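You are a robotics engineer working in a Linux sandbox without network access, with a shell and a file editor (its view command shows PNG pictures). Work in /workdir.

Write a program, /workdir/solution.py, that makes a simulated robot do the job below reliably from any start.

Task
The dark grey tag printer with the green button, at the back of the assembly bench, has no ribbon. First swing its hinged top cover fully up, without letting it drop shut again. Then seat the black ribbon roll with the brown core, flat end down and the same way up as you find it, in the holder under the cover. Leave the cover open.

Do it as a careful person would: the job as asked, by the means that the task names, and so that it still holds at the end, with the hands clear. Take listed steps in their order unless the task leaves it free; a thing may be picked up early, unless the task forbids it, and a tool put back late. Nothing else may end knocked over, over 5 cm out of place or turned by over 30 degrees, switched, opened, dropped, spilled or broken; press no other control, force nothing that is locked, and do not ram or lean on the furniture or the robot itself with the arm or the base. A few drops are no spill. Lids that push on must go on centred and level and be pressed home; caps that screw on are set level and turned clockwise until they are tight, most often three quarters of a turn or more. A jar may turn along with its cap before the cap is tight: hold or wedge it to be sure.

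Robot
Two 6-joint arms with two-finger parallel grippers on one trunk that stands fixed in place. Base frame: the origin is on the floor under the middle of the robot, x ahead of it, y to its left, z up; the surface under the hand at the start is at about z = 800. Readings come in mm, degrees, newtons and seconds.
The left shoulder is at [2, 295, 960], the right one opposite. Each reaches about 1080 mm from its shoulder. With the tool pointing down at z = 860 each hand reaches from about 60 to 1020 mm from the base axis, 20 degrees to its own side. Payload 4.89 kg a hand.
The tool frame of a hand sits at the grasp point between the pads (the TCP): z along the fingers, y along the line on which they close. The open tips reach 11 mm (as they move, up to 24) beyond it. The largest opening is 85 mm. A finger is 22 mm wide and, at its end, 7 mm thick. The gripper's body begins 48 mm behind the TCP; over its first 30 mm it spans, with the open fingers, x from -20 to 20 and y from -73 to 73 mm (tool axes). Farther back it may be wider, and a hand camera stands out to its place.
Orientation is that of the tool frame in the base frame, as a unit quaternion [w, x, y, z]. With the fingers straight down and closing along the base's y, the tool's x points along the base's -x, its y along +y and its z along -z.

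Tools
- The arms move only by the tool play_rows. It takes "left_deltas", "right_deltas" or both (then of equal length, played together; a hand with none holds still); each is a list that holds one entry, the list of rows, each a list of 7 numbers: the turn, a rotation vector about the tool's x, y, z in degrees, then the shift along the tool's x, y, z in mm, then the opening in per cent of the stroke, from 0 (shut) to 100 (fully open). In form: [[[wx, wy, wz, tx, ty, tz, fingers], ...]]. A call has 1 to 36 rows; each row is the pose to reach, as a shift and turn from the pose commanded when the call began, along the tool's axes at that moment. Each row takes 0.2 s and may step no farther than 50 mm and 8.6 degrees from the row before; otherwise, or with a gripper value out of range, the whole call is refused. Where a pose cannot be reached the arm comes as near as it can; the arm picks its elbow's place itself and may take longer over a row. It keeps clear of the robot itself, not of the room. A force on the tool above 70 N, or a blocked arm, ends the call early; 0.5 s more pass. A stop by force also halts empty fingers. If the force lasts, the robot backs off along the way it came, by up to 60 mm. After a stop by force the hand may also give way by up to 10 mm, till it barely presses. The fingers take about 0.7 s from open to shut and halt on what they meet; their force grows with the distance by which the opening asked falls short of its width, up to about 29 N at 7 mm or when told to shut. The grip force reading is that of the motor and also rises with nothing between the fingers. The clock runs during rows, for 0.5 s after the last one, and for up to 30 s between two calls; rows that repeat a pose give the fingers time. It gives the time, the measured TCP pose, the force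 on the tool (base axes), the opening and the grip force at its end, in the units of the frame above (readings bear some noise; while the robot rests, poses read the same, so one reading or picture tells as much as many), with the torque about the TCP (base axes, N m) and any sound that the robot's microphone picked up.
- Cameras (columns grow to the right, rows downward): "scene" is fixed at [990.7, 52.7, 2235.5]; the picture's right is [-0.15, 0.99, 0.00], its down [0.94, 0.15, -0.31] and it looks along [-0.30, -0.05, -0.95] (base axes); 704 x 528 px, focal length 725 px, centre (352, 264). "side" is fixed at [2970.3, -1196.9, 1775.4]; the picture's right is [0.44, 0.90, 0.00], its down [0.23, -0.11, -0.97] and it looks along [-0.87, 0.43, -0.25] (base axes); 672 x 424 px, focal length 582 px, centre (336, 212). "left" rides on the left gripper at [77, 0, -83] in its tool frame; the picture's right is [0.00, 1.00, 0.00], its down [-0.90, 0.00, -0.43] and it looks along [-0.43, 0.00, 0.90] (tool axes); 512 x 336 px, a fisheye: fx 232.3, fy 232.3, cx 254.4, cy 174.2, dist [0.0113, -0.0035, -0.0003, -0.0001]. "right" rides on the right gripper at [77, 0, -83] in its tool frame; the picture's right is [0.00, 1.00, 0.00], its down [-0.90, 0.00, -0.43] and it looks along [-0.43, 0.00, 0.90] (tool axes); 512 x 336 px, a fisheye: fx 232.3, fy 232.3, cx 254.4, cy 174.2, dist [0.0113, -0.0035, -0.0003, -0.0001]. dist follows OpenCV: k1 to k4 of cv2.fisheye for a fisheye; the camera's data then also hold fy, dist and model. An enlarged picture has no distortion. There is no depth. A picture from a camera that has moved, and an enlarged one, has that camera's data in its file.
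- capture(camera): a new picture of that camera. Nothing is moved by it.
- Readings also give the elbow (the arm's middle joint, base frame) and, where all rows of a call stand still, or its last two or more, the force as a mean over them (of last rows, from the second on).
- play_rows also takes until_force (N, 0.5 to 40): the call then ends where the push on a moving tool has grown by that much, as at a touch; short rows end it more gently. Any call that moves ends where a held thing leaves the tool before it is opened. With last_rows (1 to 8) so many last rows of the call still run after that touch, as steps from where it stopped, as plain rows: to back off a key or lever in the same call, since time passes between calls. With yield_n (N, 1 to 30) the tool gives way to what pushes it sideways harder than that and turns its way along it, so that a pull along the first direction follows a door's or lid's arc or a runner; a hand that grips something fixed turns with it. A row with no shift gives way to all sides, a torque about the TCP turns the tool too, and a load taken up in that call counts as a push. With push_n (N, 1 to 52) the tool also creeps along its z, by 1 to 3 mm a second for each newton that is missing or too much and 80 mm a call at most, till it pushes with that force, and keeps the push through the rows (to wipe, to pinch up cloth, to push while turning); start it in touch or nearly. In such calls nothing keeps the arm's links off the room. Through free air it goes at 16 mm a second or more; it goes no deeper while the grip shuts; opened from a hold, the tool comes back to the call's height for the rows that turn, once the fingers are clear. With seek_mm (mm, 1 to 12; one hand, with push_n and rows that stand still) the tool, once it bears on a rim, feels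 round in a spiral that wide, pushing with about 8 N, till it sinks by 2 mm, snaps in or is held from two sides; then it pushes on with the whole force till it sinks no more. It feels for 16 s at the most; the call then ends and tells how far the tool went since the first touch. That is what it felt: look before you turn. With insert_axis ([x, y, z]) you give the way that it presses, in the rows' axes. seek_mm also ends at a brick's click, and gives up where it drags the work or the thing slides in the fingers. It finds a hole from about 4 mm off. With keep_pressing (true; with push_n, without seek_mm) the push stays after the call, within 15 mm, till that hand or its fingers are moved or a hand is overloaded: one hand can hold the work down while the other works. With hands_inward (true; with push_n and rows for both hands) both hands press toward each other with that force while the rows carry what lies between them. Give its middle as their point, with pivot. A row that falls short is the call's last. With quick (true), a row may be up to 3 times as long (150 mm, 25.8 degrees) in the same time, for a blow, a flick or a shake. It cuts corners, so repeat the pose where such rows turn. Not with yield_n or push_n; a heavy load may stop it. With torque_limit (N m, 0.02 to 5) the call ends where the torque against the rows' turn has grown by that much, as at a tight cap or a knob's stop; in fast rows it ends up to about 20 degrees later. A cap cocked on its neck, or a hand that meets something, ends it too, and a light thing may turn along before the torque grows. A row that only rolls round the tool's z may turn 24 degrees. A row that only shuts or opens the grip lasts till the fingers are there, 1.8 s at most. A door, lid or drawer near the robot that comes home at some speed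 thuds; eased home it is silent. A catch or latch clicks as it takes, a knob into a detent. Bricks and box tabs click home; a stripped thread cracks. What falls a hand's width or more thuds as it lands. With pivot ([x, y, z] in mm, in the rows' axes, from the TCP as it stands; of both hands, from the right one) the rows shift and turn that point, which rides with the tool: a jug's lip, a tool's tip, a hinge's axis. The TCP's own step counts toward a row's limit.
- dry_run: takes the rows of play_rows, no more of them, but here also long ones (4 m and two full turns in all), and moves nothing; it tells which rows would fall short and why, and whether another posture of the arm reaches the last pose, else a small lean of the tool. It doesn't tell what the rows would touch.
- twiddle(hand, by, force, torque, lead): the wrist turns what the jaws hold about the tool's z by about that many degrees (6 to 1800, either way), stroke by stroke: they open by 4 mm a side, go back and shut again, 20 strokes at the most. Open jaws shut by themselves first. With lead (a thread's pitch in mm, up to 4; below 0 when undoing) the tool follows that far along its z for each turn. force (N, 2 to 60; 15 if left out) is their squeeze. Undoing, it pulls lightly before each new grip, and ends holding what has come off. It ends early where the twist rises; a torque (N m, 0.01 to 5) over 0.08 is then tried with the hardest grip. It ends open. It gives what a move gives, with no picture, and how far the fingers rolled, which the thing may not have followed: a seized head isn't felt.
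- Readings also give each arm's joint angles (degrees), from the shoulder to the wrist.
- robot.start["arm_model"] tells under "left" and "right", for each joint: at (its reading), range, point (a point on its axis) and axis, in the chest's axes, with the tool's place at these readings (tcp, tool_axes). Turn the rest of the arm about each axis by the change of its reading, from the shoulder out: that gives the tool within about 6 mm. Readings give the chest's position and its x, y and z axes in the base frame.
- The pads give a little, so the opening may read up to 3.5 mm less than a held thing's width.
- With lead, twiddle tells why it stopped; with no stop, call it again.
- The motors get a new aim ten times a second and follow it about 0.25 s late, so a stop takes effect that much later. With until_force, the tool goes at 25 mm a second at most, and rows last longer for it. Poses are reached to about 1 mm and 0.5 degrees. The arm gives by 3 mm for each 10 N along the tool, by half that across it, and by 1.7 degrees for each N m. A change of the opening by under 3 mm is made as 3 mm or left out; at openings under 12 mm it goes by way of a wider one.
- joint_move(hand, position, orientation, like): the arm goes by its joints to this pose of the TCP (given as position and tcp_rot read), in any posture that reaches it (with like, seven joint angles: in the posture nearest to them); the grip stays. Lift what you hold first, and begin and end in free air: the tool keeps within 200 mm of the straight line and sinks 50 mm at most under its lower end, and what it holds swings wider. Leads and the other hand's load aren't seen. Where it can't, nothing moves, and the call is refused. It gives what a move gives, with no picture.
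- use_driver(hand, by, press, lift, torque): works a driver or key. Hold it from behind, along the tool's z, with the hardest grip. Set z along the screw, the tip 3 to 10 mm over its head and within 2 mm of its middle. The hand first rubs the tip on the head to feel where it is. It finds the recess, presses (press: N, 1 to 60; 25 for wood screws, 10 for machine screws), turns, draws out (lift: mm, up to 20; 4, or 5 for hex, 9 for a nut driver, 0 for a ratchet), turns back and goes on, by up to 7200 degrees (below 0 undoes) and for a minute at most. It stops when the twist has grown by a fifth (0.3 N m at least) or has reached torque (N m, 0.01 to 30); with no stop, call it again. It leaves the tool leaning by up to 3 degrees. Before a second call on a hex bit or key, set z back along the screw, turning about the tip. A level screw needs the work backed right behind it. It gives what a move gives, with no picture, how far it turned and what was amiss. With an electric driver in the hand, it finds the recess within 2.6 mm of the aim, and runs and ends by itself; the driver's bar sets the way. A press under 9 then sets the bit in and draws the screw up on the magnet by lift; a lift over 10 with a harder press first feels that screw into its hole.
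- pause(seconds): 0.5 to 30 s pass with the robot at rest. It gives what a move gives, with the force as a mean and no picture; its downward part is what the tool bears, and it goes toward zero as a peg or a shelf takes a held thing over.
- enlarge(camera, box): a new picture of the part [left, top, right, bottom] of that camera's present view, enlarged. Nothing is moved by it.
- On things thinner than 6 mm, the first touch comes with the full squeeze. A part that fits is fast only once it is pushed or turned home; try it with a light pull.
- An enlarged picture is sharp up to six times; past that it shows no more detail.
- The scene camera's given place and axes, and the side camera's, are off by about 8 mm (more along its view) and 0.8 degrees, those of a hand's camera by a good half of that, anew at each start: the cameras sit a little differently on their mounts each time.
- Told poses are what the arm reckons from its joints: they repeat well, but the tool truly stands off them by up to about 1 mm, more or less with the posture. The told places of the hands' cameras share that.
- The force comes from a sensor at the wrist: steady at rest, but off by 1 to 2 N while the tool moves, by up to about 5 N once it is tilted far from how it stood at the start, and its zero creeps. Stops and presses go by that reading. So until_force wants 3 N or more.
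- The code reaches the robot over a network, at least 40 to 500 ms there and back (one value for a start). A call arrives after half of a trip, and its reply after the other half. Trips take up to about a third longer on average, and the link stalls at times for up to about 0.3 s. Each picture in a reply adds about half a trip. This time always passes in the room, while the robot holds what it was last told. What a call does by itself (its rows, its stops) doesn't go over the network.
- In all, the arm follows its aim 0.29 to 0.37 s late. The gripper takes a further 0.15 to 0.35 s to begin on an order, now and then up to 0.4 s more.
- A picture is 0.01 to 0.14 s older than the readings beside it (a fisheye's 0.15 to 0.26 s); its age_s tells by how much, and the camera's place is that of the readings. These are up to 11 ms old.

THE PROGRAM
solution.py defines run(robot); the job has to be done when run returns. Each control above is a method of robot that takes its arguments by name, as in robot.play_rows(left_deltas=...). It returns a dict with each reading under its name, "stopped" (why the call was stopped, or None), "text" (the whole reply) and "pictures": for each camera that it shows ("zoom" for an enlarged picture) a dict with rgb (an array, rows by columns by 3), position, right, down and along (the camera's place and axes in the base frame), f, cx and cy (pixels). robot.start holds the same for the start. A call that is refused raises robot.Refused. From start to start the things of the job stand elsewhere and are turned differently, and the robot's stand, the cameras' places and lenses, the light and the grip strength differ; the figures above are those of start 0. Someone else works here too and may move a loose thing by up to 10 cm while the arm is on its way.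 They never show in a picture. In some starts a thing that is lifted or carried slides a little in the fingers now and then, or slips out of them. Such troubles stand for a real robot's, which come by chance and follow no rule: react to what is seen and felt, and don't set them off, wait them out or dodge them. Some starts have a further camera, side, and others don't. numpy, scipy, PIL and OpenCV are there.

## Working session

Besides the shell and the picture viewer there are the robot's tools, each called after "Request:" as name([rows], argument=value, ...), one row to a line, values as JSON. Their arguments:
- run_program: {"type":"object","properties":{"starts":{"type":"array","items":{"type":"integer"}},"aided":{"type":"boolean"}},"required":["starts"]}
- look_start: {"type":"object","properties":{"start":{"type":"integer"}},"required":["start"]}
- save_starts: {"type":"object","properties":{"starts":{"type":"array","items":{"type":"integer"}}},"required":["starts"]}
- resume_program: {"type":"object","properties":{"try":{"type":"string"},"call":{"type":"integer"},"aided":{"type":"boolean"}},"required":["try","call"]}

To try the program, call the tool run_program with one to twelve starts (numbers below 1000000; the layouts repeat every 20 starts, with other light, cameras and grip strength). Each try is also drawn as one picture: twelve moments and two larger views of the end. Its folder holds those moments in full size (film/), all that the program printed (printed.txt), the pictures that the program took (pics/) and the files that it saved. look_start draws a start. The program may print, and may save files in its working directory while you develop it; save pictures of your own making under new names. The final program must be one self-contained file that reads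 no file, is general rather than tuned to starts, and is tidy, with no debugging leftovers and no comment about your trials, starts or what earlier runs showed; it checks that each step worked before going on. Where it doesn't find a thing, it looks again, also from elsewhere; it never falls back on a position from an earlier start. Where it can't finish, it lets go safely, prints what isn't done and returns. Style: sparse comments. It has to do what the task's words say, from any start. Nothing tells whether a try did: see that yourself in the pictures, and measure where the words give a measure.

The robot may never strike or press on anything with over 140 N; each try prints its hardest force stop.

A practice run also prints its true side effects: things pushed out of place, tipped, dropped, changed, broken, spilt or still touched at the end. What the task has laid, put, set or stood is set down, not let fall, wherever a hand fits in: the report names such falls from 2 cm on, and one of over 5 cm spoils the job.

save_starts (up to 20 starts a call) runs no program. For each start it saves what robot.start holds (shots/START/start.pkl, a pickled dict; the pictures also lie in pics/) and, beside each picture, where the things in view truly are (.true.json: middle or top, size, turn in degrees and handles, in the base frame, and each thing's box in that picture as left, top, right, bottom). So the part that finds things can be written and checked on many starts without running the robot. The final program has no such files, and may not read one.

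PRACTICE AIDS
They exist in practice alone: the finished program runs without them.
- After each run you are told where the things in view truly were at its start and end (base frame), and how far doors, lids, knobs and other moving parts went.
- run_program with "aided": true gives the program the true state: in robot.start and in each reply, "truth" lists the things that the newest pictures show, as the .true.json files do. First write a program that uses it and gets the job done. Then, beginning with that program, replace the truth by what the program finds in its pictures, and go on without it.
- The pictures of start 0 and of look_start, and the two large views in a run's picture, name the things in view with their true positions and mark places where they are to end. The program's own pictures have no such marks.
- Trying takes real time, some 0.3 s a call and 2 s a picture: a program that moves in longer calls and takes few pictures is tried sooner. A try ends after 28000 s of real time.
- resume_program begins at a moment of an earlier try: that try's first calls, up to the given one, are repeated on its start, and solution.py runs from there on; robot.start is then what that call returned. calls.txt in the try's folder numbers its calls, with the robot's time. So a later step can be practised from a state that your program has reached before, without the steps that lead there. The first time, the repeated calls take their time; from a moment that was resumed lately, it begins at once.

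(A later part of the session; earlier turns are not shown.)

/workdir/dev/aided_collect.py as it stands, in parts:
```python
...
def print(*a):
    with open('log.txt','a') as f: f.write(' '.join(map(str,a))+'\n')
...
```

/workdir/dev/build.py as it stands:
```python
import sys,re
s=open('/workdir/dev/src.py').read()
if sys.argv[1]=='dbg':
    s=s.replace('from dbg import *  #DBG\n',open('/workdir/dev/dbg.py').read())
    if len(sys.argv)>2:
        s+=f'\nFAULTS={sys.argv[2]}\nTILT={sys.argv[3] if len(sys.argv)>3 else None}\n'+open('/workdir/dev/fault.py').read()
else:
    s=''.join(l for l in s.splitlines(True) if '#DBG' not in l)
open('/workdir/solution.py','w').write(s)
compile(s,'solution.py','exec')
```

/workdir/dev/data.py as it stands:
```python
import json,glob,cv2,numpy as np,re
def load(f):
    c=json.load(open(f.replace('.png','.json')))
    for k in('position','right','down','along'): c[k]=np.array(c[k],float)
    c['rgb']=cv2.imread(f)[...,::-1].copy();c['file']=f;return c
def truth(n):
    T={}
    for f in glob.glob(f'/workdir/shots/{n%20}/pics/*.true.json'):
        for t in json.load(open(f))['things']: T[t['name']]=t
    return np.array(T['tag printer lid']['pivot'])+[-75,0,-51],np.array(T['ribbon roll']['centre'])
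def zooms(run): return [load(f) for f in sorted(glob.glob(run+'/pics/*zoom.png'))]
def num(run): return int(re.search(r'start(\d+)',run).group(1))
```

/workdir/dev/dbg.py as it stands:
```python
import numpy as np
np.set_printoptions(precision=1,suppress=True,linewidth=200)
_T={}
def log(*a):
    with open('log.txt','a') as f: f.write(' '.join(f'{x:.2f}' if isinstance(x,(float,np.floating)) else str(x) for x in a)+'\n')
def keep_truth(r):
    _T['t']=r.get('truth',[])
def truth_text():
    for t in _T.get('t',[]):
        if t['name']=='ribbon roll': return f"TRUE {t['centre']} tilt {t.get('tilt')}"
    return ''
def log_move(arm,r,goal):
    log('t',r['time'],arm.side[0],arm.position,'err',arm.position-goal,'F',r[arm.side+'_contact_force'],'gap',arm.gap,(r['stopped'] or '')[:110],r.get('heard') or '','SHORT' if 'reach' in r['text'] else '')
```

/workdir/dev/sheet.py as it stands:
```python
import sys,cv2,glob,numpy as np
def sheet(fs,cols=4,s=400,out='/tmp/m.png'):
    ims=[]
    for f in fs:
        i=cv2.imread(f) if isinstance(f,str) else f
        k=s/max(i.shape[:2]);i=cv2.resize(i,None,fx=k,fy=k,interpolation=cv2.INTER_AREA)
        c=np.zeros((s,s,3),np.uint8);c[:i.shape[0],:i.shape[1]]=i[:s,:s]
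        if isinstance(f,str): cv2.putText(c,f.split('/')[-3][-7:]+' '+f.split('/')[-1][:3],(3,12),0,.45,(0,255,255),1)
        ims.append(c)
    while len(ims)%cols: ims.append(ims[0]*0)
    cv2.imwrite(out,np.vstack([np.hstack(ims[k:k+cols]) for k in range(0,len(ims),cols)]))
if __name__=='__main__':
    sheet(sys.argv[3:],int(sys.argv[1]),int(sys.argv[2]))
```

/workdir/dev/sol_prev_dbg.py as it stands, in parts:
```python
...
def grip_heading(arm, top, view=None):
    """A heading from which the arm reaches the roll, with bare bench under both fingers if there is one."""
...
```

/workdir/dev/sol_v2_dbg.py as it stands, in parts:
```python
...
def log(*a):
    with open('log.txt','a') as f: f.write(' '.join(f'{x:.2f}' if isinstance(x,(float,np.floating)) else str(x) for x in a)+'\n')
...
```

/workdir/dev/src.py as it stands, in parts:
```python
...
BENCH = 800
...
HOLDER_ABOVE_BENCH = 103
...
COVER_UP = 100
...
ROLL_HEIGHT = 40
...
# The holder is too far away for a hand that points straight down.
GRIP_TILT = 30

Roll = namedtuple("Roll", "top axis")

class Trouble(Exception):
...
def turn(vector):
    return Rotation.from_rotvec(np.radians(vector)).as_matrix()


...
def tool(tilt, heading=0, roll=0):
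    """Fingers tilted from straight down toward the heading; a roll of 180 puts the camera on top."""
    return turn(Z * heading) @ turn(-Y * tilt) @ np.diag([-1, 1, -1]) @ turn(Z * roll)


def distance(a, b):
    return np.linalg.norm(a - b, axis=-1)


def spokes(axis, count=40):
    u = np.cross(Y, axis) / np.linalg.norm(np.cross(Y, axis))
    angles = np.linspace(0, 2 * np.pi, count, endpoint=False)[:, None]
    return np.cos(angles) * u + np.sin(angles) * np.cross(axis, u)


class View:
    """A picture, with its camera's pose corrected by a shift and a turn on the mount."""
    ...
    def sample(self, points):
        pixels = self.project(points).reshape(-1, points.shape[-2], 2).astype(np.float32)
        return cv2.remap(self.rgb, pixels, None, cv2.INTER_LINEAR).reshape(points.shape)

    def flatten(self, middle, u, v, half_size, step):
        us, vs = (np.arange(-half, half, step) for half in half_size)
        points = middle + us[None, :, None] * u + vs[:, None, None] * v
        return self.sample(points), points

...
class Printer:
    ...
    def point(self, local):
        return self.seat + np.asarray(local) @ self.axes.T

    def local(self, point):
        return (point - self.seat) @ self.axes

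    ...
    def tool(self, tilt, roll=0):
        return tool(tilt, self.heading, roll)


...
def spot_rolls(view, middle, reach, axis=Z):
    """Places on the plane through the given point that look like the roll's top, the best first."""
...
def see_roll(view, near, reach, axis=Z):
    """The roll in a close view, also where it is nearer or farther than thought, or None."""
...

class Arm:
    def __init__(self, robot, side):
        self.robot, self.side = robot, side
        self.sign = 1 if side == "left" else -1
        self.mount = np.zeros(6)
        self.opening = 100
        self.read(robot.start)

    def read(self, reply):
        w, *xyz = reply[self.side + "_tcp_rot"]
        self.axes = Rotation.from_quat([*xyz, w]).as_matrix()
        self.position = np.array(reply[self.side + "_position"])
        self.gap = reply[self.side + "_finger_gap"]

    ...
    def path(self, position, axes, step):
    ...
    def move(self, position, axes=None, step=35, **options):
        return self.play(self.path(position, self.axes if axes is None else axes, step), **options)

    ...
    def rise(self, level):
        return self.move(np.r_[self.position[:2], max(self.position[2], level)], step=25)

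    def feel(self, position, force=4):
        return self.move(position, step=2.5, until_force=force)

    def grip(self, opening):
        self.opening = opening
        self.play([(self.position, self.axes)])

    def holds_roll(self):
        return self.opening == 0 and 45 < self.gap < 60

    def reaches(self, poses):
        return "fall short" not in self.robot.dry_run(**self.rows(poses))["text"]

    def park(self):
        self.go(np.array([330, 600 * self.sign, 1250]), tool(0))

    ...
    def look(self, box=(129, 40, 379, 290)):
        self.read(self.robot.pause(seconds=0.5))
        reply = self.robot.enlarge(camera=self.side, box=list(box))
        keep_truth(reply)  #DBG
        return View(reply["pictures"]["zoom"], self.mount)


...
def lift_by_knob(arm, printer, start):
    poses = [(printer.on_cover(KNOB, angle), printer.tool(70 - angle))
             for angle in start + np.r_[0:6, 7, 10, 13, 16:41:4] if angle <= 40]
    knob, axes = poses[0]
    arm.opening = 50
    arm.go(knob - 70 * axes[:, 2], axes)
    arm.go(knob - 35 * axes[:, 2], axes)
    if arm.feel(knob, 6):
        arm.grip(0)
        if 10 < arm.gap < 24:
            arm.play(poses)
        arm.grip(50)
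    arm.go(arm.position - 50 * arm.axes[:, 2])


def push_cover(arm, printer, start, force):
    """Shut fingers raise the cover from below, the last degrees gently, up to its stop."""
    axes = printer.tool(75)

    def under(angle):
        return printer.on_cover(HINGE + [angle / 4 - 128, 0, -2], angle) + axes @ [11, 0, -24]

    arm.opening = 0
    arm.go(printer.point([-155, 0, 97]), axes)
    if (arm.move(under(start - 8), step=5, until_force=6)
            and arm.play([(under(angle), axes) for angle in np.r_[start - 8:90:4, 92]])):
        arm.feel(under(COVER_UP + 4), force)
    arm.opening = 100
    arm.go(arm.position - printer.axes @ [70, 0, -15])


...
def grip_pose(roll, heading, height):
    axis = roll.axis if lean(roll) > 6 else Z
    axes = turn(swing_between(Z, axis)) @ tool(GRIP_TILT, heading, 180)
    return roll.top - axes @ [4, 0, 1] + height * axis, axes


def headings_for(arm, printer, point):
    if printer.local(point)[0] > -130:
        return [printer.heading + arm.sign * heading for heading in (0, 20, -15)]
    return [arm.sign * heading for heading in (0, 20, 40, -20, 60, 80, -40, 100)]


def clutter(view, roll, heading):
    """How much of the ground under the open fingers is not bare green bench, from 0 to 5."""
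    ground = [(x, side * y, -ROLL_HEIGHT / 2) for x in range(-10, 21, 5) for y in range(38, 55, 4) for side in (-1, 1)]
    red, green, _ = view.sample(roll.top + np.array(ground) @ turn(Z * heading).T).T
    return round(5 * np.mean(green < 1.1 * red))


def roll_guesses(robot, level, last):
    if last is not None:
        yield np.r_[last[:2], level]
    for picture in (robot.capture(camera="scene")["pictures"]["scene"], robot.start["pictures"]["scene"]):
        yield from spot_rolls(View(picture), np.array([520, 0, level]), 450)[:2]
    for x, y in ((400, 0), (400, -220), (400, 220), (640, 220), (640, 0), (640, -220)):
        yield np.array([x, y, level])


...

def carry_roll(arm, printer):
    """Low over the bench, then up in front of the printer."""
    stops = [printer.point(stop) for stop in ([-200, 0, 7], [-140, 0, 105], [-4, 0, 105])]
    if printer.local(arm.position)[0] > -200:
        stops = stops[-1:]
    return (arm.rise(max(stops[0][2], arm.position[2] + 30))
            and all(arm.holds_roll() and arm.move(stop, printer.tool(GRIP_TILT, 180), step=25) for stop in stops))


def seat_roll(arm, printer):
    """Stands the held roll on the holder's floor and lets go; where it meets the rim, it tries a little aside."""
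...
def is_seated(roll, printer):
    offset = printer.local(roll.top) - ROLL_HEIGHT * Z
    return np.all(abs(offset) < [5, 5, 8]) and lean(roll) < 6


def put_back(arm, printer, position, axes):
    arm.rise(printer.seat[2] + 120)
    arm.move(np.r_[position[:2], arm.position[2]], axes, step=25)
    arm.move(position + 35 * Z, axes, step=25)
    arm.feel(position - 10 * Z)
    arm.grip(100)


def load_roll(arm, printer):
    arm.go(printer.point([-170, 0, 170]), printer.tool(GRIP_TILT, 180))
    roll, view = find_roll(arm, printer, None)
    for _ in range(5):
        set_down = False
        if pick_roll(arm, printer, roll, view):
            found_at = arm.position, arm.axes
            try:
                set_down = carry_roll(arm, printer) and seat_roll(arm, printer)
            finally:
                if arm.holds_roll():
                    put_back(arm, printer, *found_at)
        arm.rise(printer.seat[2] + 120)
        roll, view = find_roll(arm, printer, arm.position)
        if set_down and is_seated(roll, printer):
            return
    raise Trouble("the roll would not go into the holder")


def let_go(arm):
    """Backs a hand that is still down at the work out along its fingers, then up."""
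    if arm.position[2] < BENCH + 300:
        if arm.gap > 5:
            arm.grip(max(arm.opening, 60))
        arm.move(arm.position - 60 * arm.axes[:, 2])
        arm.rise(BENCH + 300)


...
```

Request:
run_program(starts=[10], aided=true)

```text
start 10: the program ran to its end; ended at 134 s after 456 calls; force stops 0; side effects: none; picture: runs/015_start10/film.png
truly, at the start (base frame, mm): tag printer lid middle [891.0, 25.0, 952.0], turned to -0.0 degrees (shut 0.0, open 100.0); ribbon roll middle [337.0, -178.0, 820.0], turned -138.0 degrees; tag printer ribbon seat top [895.0, 25.0, 903.0], turned -90.0 degrees; control unit lid middle [540.0, -110.0, 832.0], turned to -0.0 degrees (shut 0.0, open 110.0); loaded housing middle [516.0, 185.0, 811.0], turned -90.0 degrees; circuit board middle [516.0, 185.0, 810.0], turned -90.0 degrees; control unit lid middle [540.0, -260.0, 832.0], turned to -0.0 degrees (shut 0.0, open 110.0); cover middle [520.0, 327.0, 805.0], turned -89.0 degrees; tray middle [556.0, 325.0, 811.0], turned -91.0 degrees; loaded housing middle [596.0, 185.0, 811.0], turned -87.0 degrees; circuit board middle [596.0, 185.0, 810.0], turned -87.0 degrees; cover middle [593.0, 323.0, 805.0], turned -89.0 degrees; control unit middle [541.0, -110.0, 815.0], turned -86.0 degrees
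truly, at the end (base frame, mm): tag printer lid middle [891.0, 25.0, 952.0], turned to -0.0 degrees (shut 0.0, open 100.0); ribbon roll middle [337.0, -178.0, 820.0], turned -138.0 degrees; tag printer ribbon seat top [895.0, 25.0, 903.0], turned -90.0 degrees; tag printer print button middle [850.0, -70.0, 902.0], slid to -0.0 (shut 0.0, open 5.0); tag printer power switch middle [778.0, -60.0, 860.0], turned to 0.0 degrees (shut 0.0, open 90.0); sensor middle [576.0, 55.0, 812.0], turned -94.0 degrees; counting scale tare button middle [767.0, 205.0, 852.0], slid to -0.0 (shut 0.0, open 5.0); control unit lid middle [540.0, -110.0, 832.0], turned to -0.0 degrees (shut 0.0, open 110.0); electric screwdriver middle [930.0, -228.0, 978.0], turned -90.0 degrees; screwdriver direction switch middle [952.0, -226.0, 1064.0], slid to -0.0 (shut 0.0, open 10.0); control unit middle [541.0, -110.0, 815.0], turned -86.0 degrees; screwdriver charger power switch middle [855.0, -205.0, 862.0], turned to 0.0 degrees (shut 0.0, open 90.0); sensor middle [506.0, 55.0, 812.0], turned -90.0 degrees; loaded housing middle [596.0, 185.0, 811.0], turned -87.0 degrees; circuit board middle [596.0, 185.0, 810.0], turned -87.0 degrees; loaded housing middle [516.0, 185.0, 811.0], turned -90.0 degrees
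truly, parts that move: tag printer lid turns from 0 (shut) to 100 (open) degrees: -0 at the start, -0 to -0 on the way, -0 at the end; control unit lid turns from 0 (shut) to 110 (open) degrees: -0 at the start, -0 to -0 on the way, -0 at the end; control unit lid turns from 0 (shut) to 110 (open) degrees: -0 at the start, -0 to -0 on the way, -0 at the end; screwdriver direction switch slides from 0 (shut) to 10 (open) mm: -0 at the start, -0 to -0 on the way, -0 at the end; tag printer power switch turns from 0 (shut) to 90 (open) degrees: 0 at the start, 0 to 0 on the way, 0 at the end; tag printer print button slides from 0 (shut) to 5 (open) mm: -0 at the start, -0 to -0 on the way, -0 at the end; screwdriver charger power switch turns from 0 (shut) to 90 (open) degrees: 0 at the start, 0 to 0 on the way, 0 at the end; counting scale tare button slides from 0 (shut) to 5 (open) mm: -0 at the start, -0 to -0 on the way, -0 at the end
```

```bash
cd /workdir; cp dev/sol_v2_dbg.py solution.py; cat runs/015*/log.txt | cut -c1-400
```

```text
t 1.90 r [ 600.  -200.3 1200.2] err [ 0.  -0.3  0.2] F [2.1, 0.4, -0.3] gap 85.30   
t 5.60 r [ 329.5 -598.9 1248.1] err [-0.5  1.1 -1.9] F [-0.1, 0.4, -0.1] gap 85.30   
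t 8.40 l [ 698.8   -0.1 1100.2] err [-1.2 -0.1  0.2] F [-1.2, 0.7, 2.2] gap 85.30   
t 13.80 l [ 700.3   -0.3 1099.4] err [ 0.3 -0.3 -0.6] F [-0.8, 0.8, 1.8] gap 85.30   
220 -330:[] -280:[] -230:[] -180:[-40] 0:[-40, 0, 80] 300:[80]
260 -330:[] -280:[] -230:[] -180:[-40] 0:[-40, 0, 80] 300:[80]
300 -330:[] -280:[] -230:[-40] -180:[-40, 0] 0:[-40, 0, 80] 300:[80]
340 -330:[] -280:[-40, 80] -230:[-40, 80] -180:[-40, 0, 80] 0:[0, 80] 300:[80]
look -330:[] -280:[] -230:[-40, 80] -180:[-40, 80] 0:[-20, 0, 20, 40, 80] 200:[0, 20, 40, 80] 300:[20, 40, 80]
t 68.70 l [ 600.1  200.6 1199.8] err [ 0.1  0.6 -0.2] F [-0.7, 0.1, 1.8] gap 85.30   
t 72.40 l [ 328.5  599.2 1251.1] err [-1.5 -0.8  1.1] F [0.3, -0.7, 0.0] gap 85.30   
t 78.30 r [ 702.3   -2.7 1099. ] err [ 2.3 -2.7 -1. ] F [1.8, 0.5, -0.4] gap 85.30   
t 84.50 r [ 700.1    0.4 1099.7] err [ 0.1  0.4 -0.3] F [1.7, 0.1, 0.2] gap 85.30   
220 -330:[] -280:[] -230:[] -180:[-40] 0:[-40, 0, 80] 300:[80]
260 -330:[] -280:[] -230:[] -180:[-40] 0:[-40, 0, 80] 300:[80]
300 -330:[] -280:[] -230:[-40] -180:[-40, 0] 0:[-40, 0, 80] 300:[80]
340 -330:[] -280:[-40, 80] -230:[-40, 80] -180:[-40, 0, 80] 0:[0, 80] 300:[80]
look -330:[] -280:[] -230:[-40, 80] -180:[-40, 80] 0:[-20, 0, 20, 40, 80] 200:[0, 20, 40, 80] 300:[20, 40, 80]
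```

```bash
cd /workdir/dev; python3 - <<'E'
s=open('src.py').read()
def rep(a,b):
    global s
    assert s.count(a)==1,a
    s=s.replace(a,b)
def between(a,b,new):
    global s
    s=s[:s.index(a)]+new+s[s.index(b):]
rep('''GRIP_TILT = 30
''','''GRIP_TILT = 30
GRIP_STAGES = (110, 28, 0)
''')
between('def headings_for','def clutter','''def headings_for(arm, printer, point):
    """Directions for the fingers to lean toward at this point, the easiest for the arm first."""
    if printer.local(point)[0] > -130:
        return [printer.heading + arm.sign * heading for heading in (0, 20, -15)]
    return sorted(arm.sign * np.arange(-40, 101, 20), key=lambda heading: abs(heading - point[1] / 6))


''')
between('def roll_guesses','def carry_roll','''def grip_heading(arm, printer, roll, view, failed=()):
    headings = sorted(headings_for(arm, printer, roll.top),
                      key=lambda heading: (failed.count(heading), clutter(view, roll, heading)))
    return next((heading for heading in headings
                 if arm.reaches([grip_pose(roll, heading, height) for height in GRIP_STAGES])), None)


def stand_by(arm, printer):
    arm.rise(printer.seat[2] + 120)
    arm.move(printer.point([-170, 0, 170]), printer.tool(GRIP_TILT, 180))


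def roll_guesses(arm, printer, last):
    level = printer.seat[2] - HOLDER_ABOVE_BENCH + ROLL_HEIGHT
    if last is not None:
        yield np.r_[last[:2], level]
    stand_by(arm, printer)
    for picture in (arm.robot.capture(camera="scene")["pictures"]["scene"], arm.robot.start["pictures"]["scene"]):
        yield from spot_rolls(View(picture), np.array([520, 0, level]), 450)[:2]
    for x, y in ((400, -180), (330, 0), (330, 200), (400, 320), (640, 260), (640, 0), (900, 0)):
        yield np.array([x, y * arm.sign, level])


def find_roll(arm, printer, last=None):
    """The roll, or None, and the view from above in which it was looked for last."""
    arm.opening = 100
    for guess in roll_guesses(arm, printer, last):
        above = np.array([np.clip(guess[0], 330, printer.seat[0] - 80), guess[1], guess[2] + 210])
        if above[0] > printer.seat[0] - 150 and abs(above[1] - printer.seat[1]) > 80:
            above[0] = printer.seat[0] - 150
        postures = (tool(GRIP_TILT, heading, 180) for heading in headings_for(arm, printer, above))
        arm.move(above, next((axes for axes in postures if arm.reaches([(above, axes)])), None))
        view = arm.look()
        roll = see_roll(view, guess, 220)
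        if roll:
            break
    return roll, view


def pick_roll(arm, printer, roll, view):
    """Comes down in stages and shuts the fingers only round a roll that is still where it was seen."""
    failed = []
    for _ in range(6):
        heading = grip_heading(arm, printer, roll, view, failed) if roll else None
        if heading is None:
            break
        for height in GRIP_STAGES:
            position, axes = grip_pose(roll, heading, height)
            arrived = (arm.move if height else arm.feel)(position, axes) and distance(arm.position, position) < 5
            before, roll = roll, see_roll(arm.look(), roll.top, 130, roll.axis)
            moved = roll is None or distance(roll.top[:2], before.top[:2]) > 4
            if moved or not arrived:
                break
        else:
            arm.grip(0)
            if arm.holds_roll():
                return True
            arm.grip(100)
        failed = [] if moved else failed + [heading]
        arm.rise(before.top[2] + GRIP_STAGES[0])
        view = arm.look()
        roll = see_roll(view, before.top, 150)
    return False


''')
rep('''    def feel(self, position, force=4):
        return self.move(position, step=2.5, until_force=force)
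''','''    def feel(self, position, axes=None, force=4):
        return self.move(position, axes, step=2.5, until_force=force)
''')
rep("arm.feel(knob, 6)","arm.feel(knob, force=6)")
rep("arm.feel(under(COVER_UP + 4), force)","arm.feel(under(COVER_UP + 4), force=force)")
between('def put_back','def let_go','''def put_down(arm, printer, position, axes):
    arm.rise(printer.seat[2] + 120)
    arm.move(np.r_[position[:2], arm.position[2]], axes, step=25)
    arm.move(position + 35 * Z, axes, step=25)
    arm.feel(position - 10 * Z)
    arm.grip(100)


def bring_over(helper, arm, printer):
    """The other hand stands the roll at the front of the bench, in the middle, where both hands reach it."""
    stand_by(arm, printer)
    arm.park()
    if not pick_roll(helper, printer, *find_roll(helper, printer)):
        raise Trouble("neither hand could find it standing and take it")
    middle = np.array([320, 40 * helper.sign, helper.position[2]])
    put_down(helper, printer, middle, tool(GRIP_TILT, 0, 180))
    stand_by(helper, printer)
    helper.park()


def load_roll(arm, helper, printer):
    roll, view = find_roll(arm, printer)
    for _ in range(5):
        if roll is None or grip_heading(arm, printer, roll, view) is None:
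            bring_over(helper, arm, printer)
            roll, view = find_roll(arm, printer)
        set_down = False
        if pick_roll(arm, printer, roll, view):
            found_at = arm.position, arm.axes
            try:
                set_down = carry_roll(arm, printer) and seat_roll(arm, printer)
            finally:
                if arm.holds_roll():
                    put_down(arm, printer, *found_at)
        arm.rise(printer.seat[2] + 120)
        roll, view = find_roll(arm, printer, arm.position)
        if set_down and roll and is_seated(roll, printer):
            return
    raise Trouble("it would not go into the holder")


''')
rep("load_roll(arm, printer)\n        undone","load_roll(arm, right if arm is left else left, printer)\n        undone")
open('src.py','w').write(s)
open('fault.py','w').write('''

_load=load_roll
def load_roll(arm,helper,printer):
    global find_roll
    spot=FAULTS[int(round(printer.seat[0]/50-16.9))*3+int(round(printer.seat[1]/50+.5))]
    stand_by(arm,printer); arm.park()
    roll,view=find_roll(helper,printer)
    assert pick_roll(helper,printer,roll,view)
    put_down(helper,printer,np.r_[spot[:2],helper.position[2]],tool(30,spot[2]*helper.sign,180))
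    stand_by(helper,printer); helper.park(); stand_by(arm,printer)
    log('FAULT moved')
    _f=find_roll
    def first(a,p,last=None):
        global find_roll
        find_roll=_f
        return _f(a,p,roll.top)
    find_roll=first
    return _load(arm,helper,printer)
''')
E
python3 build.py dbg "{4:(265,-275,80),3:(250,260,80),7:(330,-300,80)}"
```

```text
(no output)
```

Request:
run_program(starts=[163,161,165], aided=true)

```text
start 163: the program ran to its end; ended at 208 s after 142 calls; force stops 0; side effects: printer ribbon on the floor; picture: runs/016_start163/film.png
truly, at the start (base frame, mm): tag printer lid middle [891.0, 25.0, 952.0], turned to -0.0 degrees (shut 0.0, open 100.0); ribbon roll middle [336.0, -210.0, 820.0], turned -55.0 degrees
truly, at the end (base frame, mm): 
truly, parts that move: tag printer lid turns from 0 (shut) to 100 (open) degrees: -0 at the start, -0 to 100 on the way, 100 at the end; tag printer print button slides from 0 (shut) to 5 (open) mm: -0 at the start, -0 to -0 on the way, -0 at the end; tag printer power switch turns from 0 (shut) to 90 (open) degrees: 0 at the start, 0 to 0 on the way, 0 at the end; screwdriver charger power switch turns from 0 (shut) to 90 (open) degrees: 0 at the start, 0 to 0 on the way, 0 at the end; counting scale tare button slides from 0 (shut) to 5 (open) mm: -0 at the start, -0 to -0 on the way, -0 at the end; control unit lid turns from 0 (shut) to 110 (open) degrees: -0 at the start, -0 to -0 on the way, -0 at the end; counting scale pan slides from -1 (shut) to 9 (open) mm: -0 at the start, -0 to -0 on the way, -0 at the end; control unit lid turns from 0 (shut) to 110 (open) degrees: -0 at the start, -0 to -0 on the way, -0 at the end
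Not done: seating the roll (neither hand could find it standing and take it).

start 161: the program ran to its end; ended at 247 s after 142 calls; force stops 0; side effects: printer ribbon on the floor; printer ribbon was dropped, not set down; picture: runs/016_start161/film.png
truly, at the start (base frame, mm): tag printer lid middle [891.0, -25.0, 952.0], turned to -0.0 degrees (shut 0.0, open 100.0); ribbon roll middle [364.0, -121.0, 820.0], turned 107.0 degrees; control unit screw middle [527.0, -264.0, 835.0], slid to 6.0 (shut 0.0, open 6.0); control unit screw middle [528.0, -206.0, 841.0], slid to 0.0 (shut 0.0, open 6.0); control unit lid middle [525.0, -310.0, 832.0], turned to -0.0 degrees (shut 0.0, open 110.0); loaded housing middle [500.0, 135.0, 811.0], turned -90.0 degrees; circuit board middle [500.0, 135.0, 810.0], turned -90.0 degrees; control unit lid middle [525.0, -160.0, 832.0], turned to -0.0 degrees (shut 0.0, open 110.0); control unit middle [525.0, -310.0, 815.0], turned -93.0 degrees; loaded housing middle [580.0, 135.0, 811.0], turned -87.0 degrees; circuit board middle [580.0, 135.0, 810.0], turned -87.0 degrees; sensor middle [490.0, 5.0, 812.0], turned -90.0 degrees; cover middle [504.0, 277.0, 805.0], turned -89.0 degrees
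truly, at the end (base frame, mm): 
truly, parts that move: tag printer lid turns from 0 (shut) to 100 (open) degrees: -0 at the start, -0 to 100 on the way, 100 at the end; control unit screw slides from 0 (shut) to 6 (open) mm: 6 at the start, 0 to 6 on the way, 6 at the end; control unit lid turns from 0 (shut) to 110 (open) degrees: -0 at the start, -0 to -0 on the way, -0 at the end; control unit lid turns from 0 (shut) to 110 (open) degrees: -0 at the start, -0 to -0 on the way, -0 at the end; tag printer print button slides from 0 (shut) to 5 (open) mm: -0 at the start, -0 to -0 on the way, -0 at the end; tag printer power switch turns from 0 (shut) to 90 (open) degrees: 0 at the start, 0 to 0 on the way, 0 at the end; screwdriver direction switch slides from 0 (shut) to 10 (open) mm: -0 at the start, -0 to -0 on the way, -0 at the end; screwdriver charger power switch turns from 0 (shut) to 90 (open) degrees: 0 at the start, 0 to 0 on the way, 0 at the end
Not done: seating the roll (neither hand could find it standing and take it).

start 165: the program ran to its end; ended at 340 s after 241 calls; force stops 0; side effects: printer ribbon on the floor; picture: runs/016_start165/film.png
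truly, at the start (base frame, mm): tag printer lid middle [941.0, 25.0, 952.0], turned to -0.0 degrees (shut 0.0, open 100.0); ribbon roll middle [431.0, -225.0, 820.0], turned -39.0 degrees; loaded housing middle [526.0, 185.0, 811.0], turned -90.0 degrees; circuit board middle [526.0, 185.0, 810.0], turned -90.0 degrees; sensor middle [516.0, 55.0, 812.0], turned -90.0 degrees
truly, at the end (base frame, mm): tag printer lid middle [1032.0, 25.0, 1032.0], turned to 100.0 degrees (shut 0.0, open 100.0); ribbon roll middle [603.0, 128.0, 20.0], turned 134.0 degrees; tag printer ribbon seat top [945.0, 25.0, 903.0], turned -90.0 degrees; tag printer print button middle [900.0, -70.0, 902.0], slid to -0.0 (shut 0.0, open 5.0); tag printer power switch middle [828.0, -60.0, 860.0], turned to 0.0 degrees (shut 0.0, open 90.0); screwdriver direction switch middle [1002.0, -226.0, 1064.0], slid to -0.0 (shut 0.0, open 10.0); electric screwdriver middle [981.0, -228.0, 978.0], turned -90.0 degrees; screwdriver charger power switch middle [905.0, -205.0, 862.0], turned to 0.0 degrees (shut 0.0, open 90.0); counting scale tare button middle [816.0, 205.0, 852.0], slid to -0.0 (shut 0.0, open 5.0); counting scale pan middle [950.0, 280.0, 877.0], slid to -0.0 (shut -1.0, open 9.0); sensor middle [586.0, 55.0, 812.0], turned -94.0 degrees; control unit lid middle [551.0, -110.0, 832.0], turned to -0.0 degrees (shut 0.0, open 110.0); loaded housing middle [606.0, 185.0, 811.0], turned -87.0 degrees; circuit board middle [606.0, 185.0, 810.0], turned -87.0 degrees; control unit middle [551.0, -110.0, 815.0], turned -86.0 degrees; counting scale power switch middle [815.0, 355.0, 856.0], turned to 0.0 degrees (shut 0.0, open 90.0)
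truly, parts that move: tag printer lid turns from 0 (shut) to 100 (open) degrees: -0 at the start, -0 to 100 on the way, 100 at the end; tag printer print button slides from 0 (shut) to 5 (open) mm: -0 at the start, -0 to -0 on the way, -0 at the end; tag printer power switch turns from 0 (shut) to 90 (open) degrees: 0 at the start, 0 to 0 on the way, 0 at the end; screwdriver direction switch slides from 0 (shut) to 10 (open) mm: -0 at the start, -0 to -0 on the way, -0 at the end; counting scale tare button slides from 0 (shut) to 5 (open) mm: -0 at the start, -0 to -0 on the way, -0 at the end; screwdriver charger power switch turns from 0 (shut) to 90 (open) degrees: 0 at the start, 0 to 0 on the way, 0 at the end; counting scale pan slides from -1 (shut) to 9 (open) mm: -0 at the start, -0 to -0 on the way, -0 at the end; control unit lid turns from 0 (shut) to 110 (open) degrees: -0 at the start, -0 to -0 on the way, -0 at the end
Not done: seating the roll (neither hand could find it standing and take it).
```

```bash
cd /workdir/runs; for s in 163 161 165; do echo == $s; grep -B7 "FAULT moved" 016_start$s/log.txt | sed 's/err \[[^]]*\]//' | cut -c1-120 | head -5; done; echo; sed -n '/FAULT moved/,$p' 016_start165/log.txt | grep -E "^roll|^no roll|gap 5|stopped" | sed 's/err \[[^]]*\]//' | cut -c1-130 | head -30; cd ..; python3 - <<'E'
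import sys;sys.path.insert(0,'/workdir/dev')
from data import *
from src import *
for n in range(20):
    S,c=truth(n); v=View(load(f'/workdir/shots/{n}/pics/000_scene.png'))
    im,pts=v.flatten(np.array([400,0,800.]),Y,X,(600,300),2)
    g=(im[...,1]>1.25*im[...,0])&(im[...,1]>60)
    xs=pts[:,0,0][g.mean(1)>0.15]
    print(n,S[0],'edge',xs.min(),'roll',c[0],end=' | ')
E
```

```text
== 163
t 105.60 r [ 265.1 -274.8  838.2]  F [-0.4, 1.1, 1.0] gap 53.50 stopped in row 17 (right hand): the force on the tool ch
t 107.10 r [ 265.1 -274.9  838.2]  F [-0.6, 0.4, 0.2] gap 85.20  thud, thud 
t 109.30 r [ 265.  -275.5 1024.9]  F [-0.8, 0.3, -0.3] gap 85.20   
t 113.20 r [ 724.7   26.6 1072.7]  F [-1.2, -1.5, 1.0] gap 85.20   
t 118.40 r [ 329.5 -600.8 1247.1]  F [0.1, -0.6, 0.2] gap 85.20   
== 161
t 123.50 l [250.8 260.2 839.7]  F [1.0, -1.8, 0.9] gap 53.30   
t 125.00 l [250.5 260.  839.8]  F [1.5, -1.9, 1.8] gap 85.10  thud 
t 127.50 l [ 249.7  260.1 1022.6]  F [1.5, -1.7, 1.3] gap 85.10   
t 131.60 l [ 725.   -27.1 1072.9]  F [0.7, -2.2, 1.2] gap 85.10   
t 137.20 l [ 331.9  602.2 1245.5]  F [-0.1, 0.1, 0.5] gap 85.10   
== 165
t 110.40 r [ 330.6 -299.7  834.8]  F [0.2, 1.3, 0.3] gap 54.10 stopped in row 16 (right hand): the force on the tool cha
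t 112.00 r [ 330.6 -299.7  834.9]  F [-0.1, 1.3, -0.1] gap 85.10   
t 114.30 r [ 329.6 -300.3 1024.5]  F [-0.4, 1.1, -0.6] gap 85.10   
t 118.30 r [ 777.5   21.8 1072.6]  F [-0.2, -2.6, -0.2] gap 85.10   
t 123.70 r [ 331.7 -601.  1249.4]  F [0.0, -0.2, 0.4] gap 85.10   

no roll near [ 437.2 -222.9  840.7] TRUE [331.0, -301.0, 820.0] tilt 0
roll [ 331.9 -302.1  843.2] 2 TRUE [331.0, -301.0, 820.0] tilt 0
roll [ 337.3 -298.8  838.6] 3 TRUE [331.0, -301.0, 820.0] tilt 0
roll [ 336.  -299.4  836.7] 2 TRUE [331.0, -301.0, 820.0] tilt 0
roll [ 335.4 -300.3  837.9] 2 TRUE [331.0, -301.0, 820.0] tilt 0
roll [ 335.3 -300.1  836.7] 1 TRUE [331.0, -301.0, 820.0] tilt 0
roll [ 336.3 -299.4  837. ] 2 TRUE [331.0, -301.0, 820.0] tilt 0
roll [ 336.4 -301.   836.7] 2 TRUE [331.0, -301.0, 820.0] tilt 0
roll [ 335.3 -301.2  836.1] 2 TRUE [331.0, -301.0, 820.0] tilt 0
roll [ 334.8 -301.4  836.8] 1 TRUE [331.0, -301.0, 820.0] tilt 0
t 194.00 r [ 333.6 -298.   835. ]  F [0.2, 0.8, -0.6] gap 53.50   
t 196.40 r [ 332.7 -298.3 1023.5]  F [0.5, 0.1, -1.3] gap 53.50   
t 199.30 r [ 320.8  -39.5 1023.3]  F [0.2, -3.2, -0.6] gap 53.50   
t 201.50 r [320.3 -39.9 870.2]  F [0.6, -2.3, -0.6] gap 53.50   
t 205.60 r [320.9 -40.1 834.9]  F [-0.4, -2.0, -0.2] gap 53.50 stopped in row 17 (right hand): the force on the tool changed by as
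no roll near [ 445.  -218.   840.7] TRUE [603.0, 128.0, 20.0] tilt 0
no roll near [ 400.  -180.   840.7] TRUE [603.0, 128.0, 20.0] tilt 0
no roll near [330.    0.  840.7] TRUE [603.0, 128.0, 20.0] tilt 0
no roll near [330.  200.  840.7] TRUE [603.0, 128.0, 20.0] tilt 0
no roll near [400.  320.  840.7] TRUE [603.0, 128.0, 20.0] tilt 0
no roll near [640.  260.  840.7] TRUE [603.0, 128.0, 20.0] tilt 0
no roll near [640.    0.  840.7] TRUE [603.0, 128.0, 20.0] tilt 0
no roll near [900.    0.  840.7] TRUE [603.0, 128.0, 20.0] tilt 0
no roll near [865.4  -0.2 840.7] TRUE [603.0, 128.0, 20.0] tilt 0
no roll near [ 445.  -218.   840.7] TRUE [603.0, 128.0, 20.0] tilt 0
no roll near [ 400.  -180.   840.7] TRUE [603.0, 128.0, 20.0] tilt 0
no roll near [330.    0.  840.7] TRUE [603.0, 128.0, 20.0] tilt 0
no roll near [330.  200.  840.7] TRUE [603.0, 128.0, 20.0] tilt 0
no roll near [400.  320.  840.7] TRUE [603.0, 128.0, 20.0] tilt 0
no roll near [640.  260.  840.7] TRUE [603.0, 128.0, 20.0] tilt 0
0 895.0 edge 280.0 roll 491.0 | 1 895.0 edge 268.0 roll 364.0 | 2 895.0 edge 258.0 roll 383.0 | 3 895.0 edge 292.0 roll 336.0 | 4 895.0 edge 272.0 roll 380.0 | 5 945.0 edge 332.0 roll 431.0 | 6 845.0 edge 214.0 roll 343.0 | 7 845.0 edge 214.0 roll 306.0 | 8 945.0 edge 290.0 roll 407.0 | 9 845.0 edge 226.0 roll 320.0 | 10 895.0 edge 280.0 roll 337.0 | 11 945.0 edge 100.0 roll 420.0 | 12 895.0 edge 100.0 roll 302.0 | 13 895.0 edge 290.0 roll 405.0 | 14 895.0 edge 284.0 roll 330.0 | 15 945.0 edge 322.0 roll 469.0 | 16 895.0 edge 292.0 roll 363.0 | 17 895.0 edge 274.0 roll 398.0 | 18 895.0 edge 272.0 roll 381.0 | 19 845.0 edge 234.0 roll 366.0 | 
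```

```bash
cd /workdir/dev; python3 - <<'E'
s=open('src.py').read()
def rep(a,b):
    global s
    assert s.count(a)==1,a
    s=s.replace(a,b)
def between(a,b,new):
    global s
    s=s[:s.index(a)]+new+s[s.index(b):]
between('def clutter','def grip_heading','')
between('def grip_heading','def stand_by','''def grip_heading(arm, printer, roll, view, failed=()):
    """The heading in reach that has the most room for the open fingers, or None."""
    fingers = [(x, side * y, -ROLL_HEIGHT / 2) for x in range(-10, 21, 5) for y in range(38, 55, 4) for side in (-1, 1)]

    def drawbacks(heading):
        return failed.count(heading), round(5 * clutter(view, roll.top + np.array(fingers) @ turn(Z * heading).T))

    return next((heading for heading in sorted(headings_for(arm, printer, roll.top), key=drawbacks)
                 if arm.reaches([grip_pose(roll, heading, height) for height in GRIP_STAGES])), None)


''')
rep('''class Arm:
''','''def clutter(view, points):
    """The share of these points at which no bare green bench is seen."""
    red, green, _ = view.sample(points).T
    return np.mean(green < 1.2 * red + 3)


def free_spot(view):
    disc = np.concatenate([radius * spokes(Z) for radius in (10, 30, 50, 70)])
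    spots = [np.array([x, y, BENCH]) for x in range(300, 700, 20) for y in (0, -60, 60)]
    return min(spots, key=lambda spot: clutter(view, spot + disc))


class Arm:
''')
between('def bring_over','def load_roll','''def bring_over(helper, arm, printer):
    """The other hand stands the roll on a free spot in the middle of the bench, which both hands reach."""
    stand_by(arm, printer)
    arm.park()
    spot = free_spot(View(arm.robot.capture(camera="scene")["pictures"]["scene"]))
    if not pick_roll(helper, printer, *find_roll(helper, printer)):
        raise Trouble("neither hand could find it standing and take it")
    put_down(helper, printer, spot + ROLL_HEIGHT * Z, tool(GRIP_TILT, 0, 180))
    stand_by(helper, printer)
    helper.park()


''')
rep("    arm.feel(position - 10 * Z)\n","    arm.feel(position - 20 * Z)\n")
open('src.py','w').write(s)
E
cd ..; python3 - <<'E'
import sys;sys.path.insert(0,'/workdir/dev')
from data import *
from src import *
import sheet
ims=[]
fs=[f'/workdir/shots/{n}/pics/000_scene.png' for n in range(20)]+[glob.glob(f'/workdir/runs/{r}/pics/0[1-9]*_scene.png')[0] for r in ('012_start149','016_start163','016_start161','016_start165')]
for f in fs:
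    v=View(load(f)); sp=free_spot(v)
    im,pts=v.flatten(np.array([500,0,800.]),Y,X,(300,300),2)
    im=np.ascontiguousarray(im[...,::-1].astype(np.uint8))
    g=(im[...,1]<1.2*im[...,2]+3); im[g]=im[g]//2+np.array([60,0,60],np.uint8)
    cv2.circle(im,(int((sp[1]+300)/2),int((sp[0]-200)/2)),35,(0,255,255),1)
    ims.append(im)
sheet.sheet(ims,8,190)
E
```

```text
(no output)
```

View /tmp/m.png

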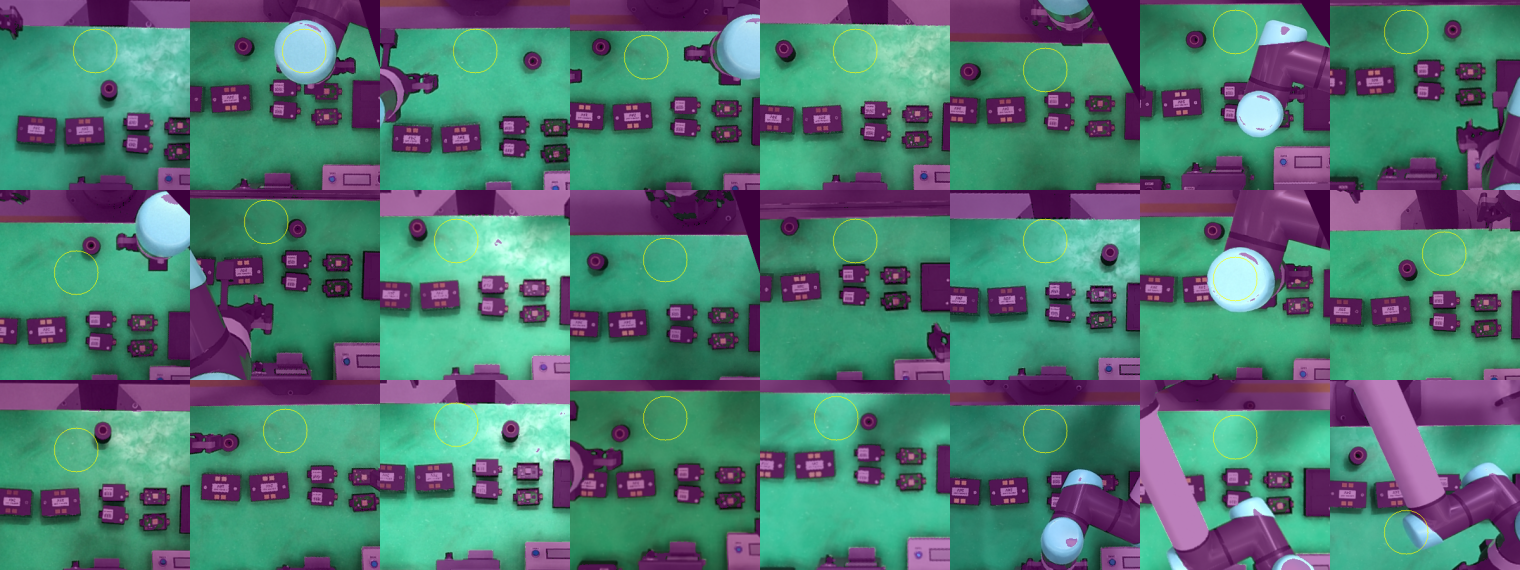

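```bash
cd /workdir/dev; python3 - <<'E'
s=open('src.py').read()
s=s.replace('''    red, green, _ = view.sample(points).T
    return np.mean(green < 1.2 * red + 3)
''','''    red, green, blue = view.sample(points).T
    return np.mean(green < np.maximum(1.2 * red, blue) + 3)
''')
open('src.py','w').write(s)
E
python3 build.py dbg "{4:(315,-285,80),3:(315,275,80),7:(362,-350,80)}"
```

```text
(no output)
```

Request:
run_program(starts=[163,161,165], aided=true)

```text
start 163: the program ran to its end; ended at 246 s after 158 calls; force stops 0; side effects: none; picture: runs/017_start163/film.png
truly, at the start (base frame, mm): tag printer lid middle [891.0, 25.0, 952.0], turned to -0.0 degrees (shut 0.0, open 100.0); ribbon roll middle [336.0, -210.0, 820.0], turned -55.0 degrees
truly, at the end (base frame, mm): tag printer lid middle [982.0, 25.0, 1032.0], turned to 100.0 degrees (shut 0.0, open 100.0); ribbon roll middle [895.0, 25.0, 923.0], turned -54.0 degrees; tag printer ribbon seat top [895.0, 25.0, 903.0], turned -90.0 degrees; counting scale tare button middle [766.0, 205.0, 852.0], slid to -0.0 (shut 0.0, open 5.0); loaded housing middle [607.0, 185.0, 811.0], turned -87.0 degrees; circuit board middle [607.0, 185.0, 810.0], turned -87.0 degrees; loaded housing middle [527.0, 185.0, 811.0], turned -90.0 degrees; circuit board middle [527.0, 185.0, 810.0], turned -90.0 degrees; counting scale power switch middle [765.0, 355.0, 856.0], turned to 0.0 degrees (shut 0.0, open 90.0); cover middle [604.0, 323.0, 805.0], turned -89.0 degrees; sensor middle [587.0, 55.0, 812.0], turned -94.0 degrees; tray middle [567.0, 325.0, 811.0], turned -91.0 degrees; cover middle [531.0, 327.0, 805.0], turned -89.0 degrees; sensor middle [517.0, 55.0, 812.0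], turned -90.0 degrees
truly, parts that move: tag printer lid turns from 0 (shut) to 100 (open) degrees: -0 at the start, -0 to 100 on the way, 100 at the end; tag printer print button slides from 0 (shut) to 5 (open) mm: -0 at the start, -0 to -0 on the way, -0 at the end; tag printer power switch turns from 0 (shut) to 90 (open) degrees: 0 at the start, 0 to 0 on the way, 0 at the end; screwdriver charger power switch turns from 0 (shut) to 90 (open) degrees: 0 at the start, 0 to 0 on the way, 0 at the end; counting scale tare button slides from 0 (shut) to 5 (open) mm: -0 at the start, -0 to -0 on the way, -0 at the end; control unit lid turns from 0 (shut) to 110 (open) degrees: -0 at the start, -0 to -0 on the way, -0 at the end; counting scale pan slides from -1 (shut) to 9 (open) mm: -0 at the start, -0 to -0 on the way, -0 at the end; control unit lid turns from 0 (shut) to 110 (open) degrees: -0 at the start, -0 to -0 on the way, -0 at the end
Done: the cover is open and the roll is seated.

start 161: the program ran to its end; ended at 294 s after 160 calls; force stops 0; side effects: none; picture: runs/017_start161/film.png
truly, at the start (base frame, mm): tag printer lid middle [891.0, -25.0, 952.0], turned to -0.0 degrees (shut 0.0, open 100.0); ribbon roll middle [364.0, -121.0, 820.0], turned 107.0 degrees; control unit screw middle [527.0, -264.0, 835.0], slid to 6.0 (shut 0.0, open 6.0); control unit screw middle [528.0, -206.0, 841.0], slid to 0.0 (shut 0.0, open 6.0); control unit lid middle [525.0, -310.0, 832.0], turned to -0.0 degrees (shut 0.0, open 110.0); loaded housing middle [500.0, 135.0, 811.0], turned -90.0 degrees; circuit board middle [500.0, 135.0, 810.0], turned -90.0 degrees; control unit lid middle [525.0, -160.0, 832.0], turned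 to -0.0 degrees (shut 0.0, open 110.0); control unit middle [525.0, -310.0, 815.0], turned -93.0 degrees; loaded housing middle [580.0, 135.0, 811.0], turned -87.0 degrees; circuit board middle [580.0, 135.0, 810.0], turned -87.0 degrees; sensor middle [490.0, 5.0, 812.0], turned -90.0 degrees; cover middle [504.0, 277.0, 805.0], turned -89.0 degrees
truly, at the end (base frame, mm): tag printer lid middle [982.0, -25.0, 1032.0], turned to 100.0 degrees (shut 0.0, open 100.0); ribbon roll middle [896.0, -25.0, 923.0], turned 167.0 degrees; tag printer ribbon seat top [895.0, -25.0, 903.0], turned -90.0 degrees; control unit screw middle [528.0, -206.0, 841.0], slid to 0.0 (shut 0.0, open 6.0); screwdriver direction switch middle [952.0, -276.0, 1064.0], slid to -0.0 (shut 0.0, open 10.0); control unit screw middle [527.0, -264.0, 835.0], slid to 6.0 (shut 0.0, open 6.0); control unit lid middle [525.0, -160.0, 832.0], turned to -0.0 degrees (shut 0.0, open 110.0); electric screwdriver middle [931.0, -278.0, 978.0], turned -90.0 degrees; control unit lid middle [525.0, -310.0, 832.0], turned to -0.0 degrees (shut 0.0, open 110.0); tag printer power switch middle [778.0, -110.0, 860.0], turned to 0.0 degrees (shut 0.0, open 90.0); tag printer print button middle [850.0, -120.0, 902.0], slid to -0.0 (shut 0.0, open 5.0); control unit middle [525.0, -160.0, 815.0], turned -86.0 degrees; control unit middle [525.0, -310.0, 815.0], turned -93.0 degrees; screwdriver charger power switch middle [855.0, -255.0, 862.0], turned to 0.0 degrees (shut 0.0, open 90.0)
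truly, parts that move: tag printer lid turns from 0 (shut) to 100 (open) degrees: -0 at the start, -0 to 100 on the way, 100 at the end; control unit screw slides from 0 (shut) to 6 (open) mm: 6 at the start, 0 to 6 on the way, 6 at the end; control unit lid turns from 0 (shut) to 110 (open) degrees: -0 at the start, -0 to -0 on the way, -0 at the end; control unit lid turns from 0 (shut) to 110 (open) degrees: -0 at the start, -0 to -0 on the way, -0 at the end; tag printer print button slides from 0 (shut) to 5 (open) mm: -0 at the start, -0 to -0 on the way, -0 at the end; tag printer power switch turns from 0 (shut) to 90 (open) degrees: 0 at the start, 0 to 0 on the way, 0 at the end; screwdriver direction switch slides from 0 (shut) to 10 (open) mm: -0 at the start, -0 to -0 on the way, -0 at the end; screwdriver charger power switch turns from 0 (shut) to 90 (open) degrees: 0 at the start, 0 to 0 on the way, 0 at the end
Done: the cover is open and the roll is seated.

start 165: the program ran to its end; ended at 296 s after 208 calls; force stops 0; side effects: none; picture: runs/017_start165/film.png
truly, at the start (base frame, mm): tag printer lid middle [941.0, 25.0, 952.0], turned to -0.0 degrees (shut 0.0, open 100.0); ribbon roll middle [431.0, -225.0, 820.0], turned -39.0 degrees; loaded housing middle [526.0, 185.0, 811.0], turned -90.0 degrees; circuit board middle [526.0, 185.0, 810.0], turned -90.0 degrees; sensor middle [516.0, 55.0, 812.0], turned -90.0 degrees
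truly, at the end (base frame, mm): tag printer lid middle [1032.0, 25.0, 1032.0], turned to 100.0 degrees (shut 0.0, open 100.0); ribbon roll middle [946.0, 25.0, 923.0], turned -33.0 degrees; tag printer ribbon seat top [945.0, 25.0, 903.0], turned -90.0 degrees; loaded housing middle [606.0, 185.0, 811.0], turned -87.0 degrees; circuit board middle [606.0, 185.0, 810.0], turned -87.0 degrees; loaded housing middle [526.0, 185.0, 811.0], turned -90.0 degrees; circuit board middle [526.0, 185.0, 810.0], turned -90.0 degrees; counting scale tare button middle [816.0, 205.0, 852.0], slid to -0.0 (shut 0.0, open 5.0); cover middle [603.0, 323.0, 805.0], turned -89.0 degrees; sensor middle [586.0, 55.0, 812.0], turned -94.0 degrees; tray middle [566.0, 325.0, 811.0], turned -91.0 degrees; cover middle [530.0, 327.0, 805.0], turned -89.0 degrees; sensor middle [516.0, 55.0, 812.0], turned -90.0 degrees; counting scale power switch middle [815.0, 355.0, 856.0], turned to 0.0 degrees (shut 0.0, open 90.0)
truly, parts that move: tag printer lid turns from 0 (shut) to 100 (open) degrees: -0 at the start, -0 to 100 on the way, 100 at the end; tag printer print button slides from 0 (shut) to 5 (open) mm: -0 at the start, -0 to -0 on the way, -0 at the end; tag printer power switch turns from 0 (shut) to 90 (open) degrees: 0 at the start, 0 to 0 on the way, 0 at the end; screwdriver direction switch slides from 0 (shut) to 10 (open) mm: -0 at the start, -0 to -0 on the way, -0 at the end; counting scale tare button slides from 0 (shut) to 5 (open) mm: -0 at the start, -0 to -0 on the way, -0 at the end; screwdriver charger power switch turns from 0 (shut) to 90 (open) degrees: 0 at the start, 0 to 0 on the way, 0 at the end; counting scale pan slides from -1 (shut) to 9 (open) mm: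 -0 at the start, -0 to -0 on the way, -0 at the end; control unit lid turns from 0 (shut) to 110 (open) degrees: -0 at the start, -0 to -0 on the way, -0 at the end
Done: the cover is open and the roll is seated.
```

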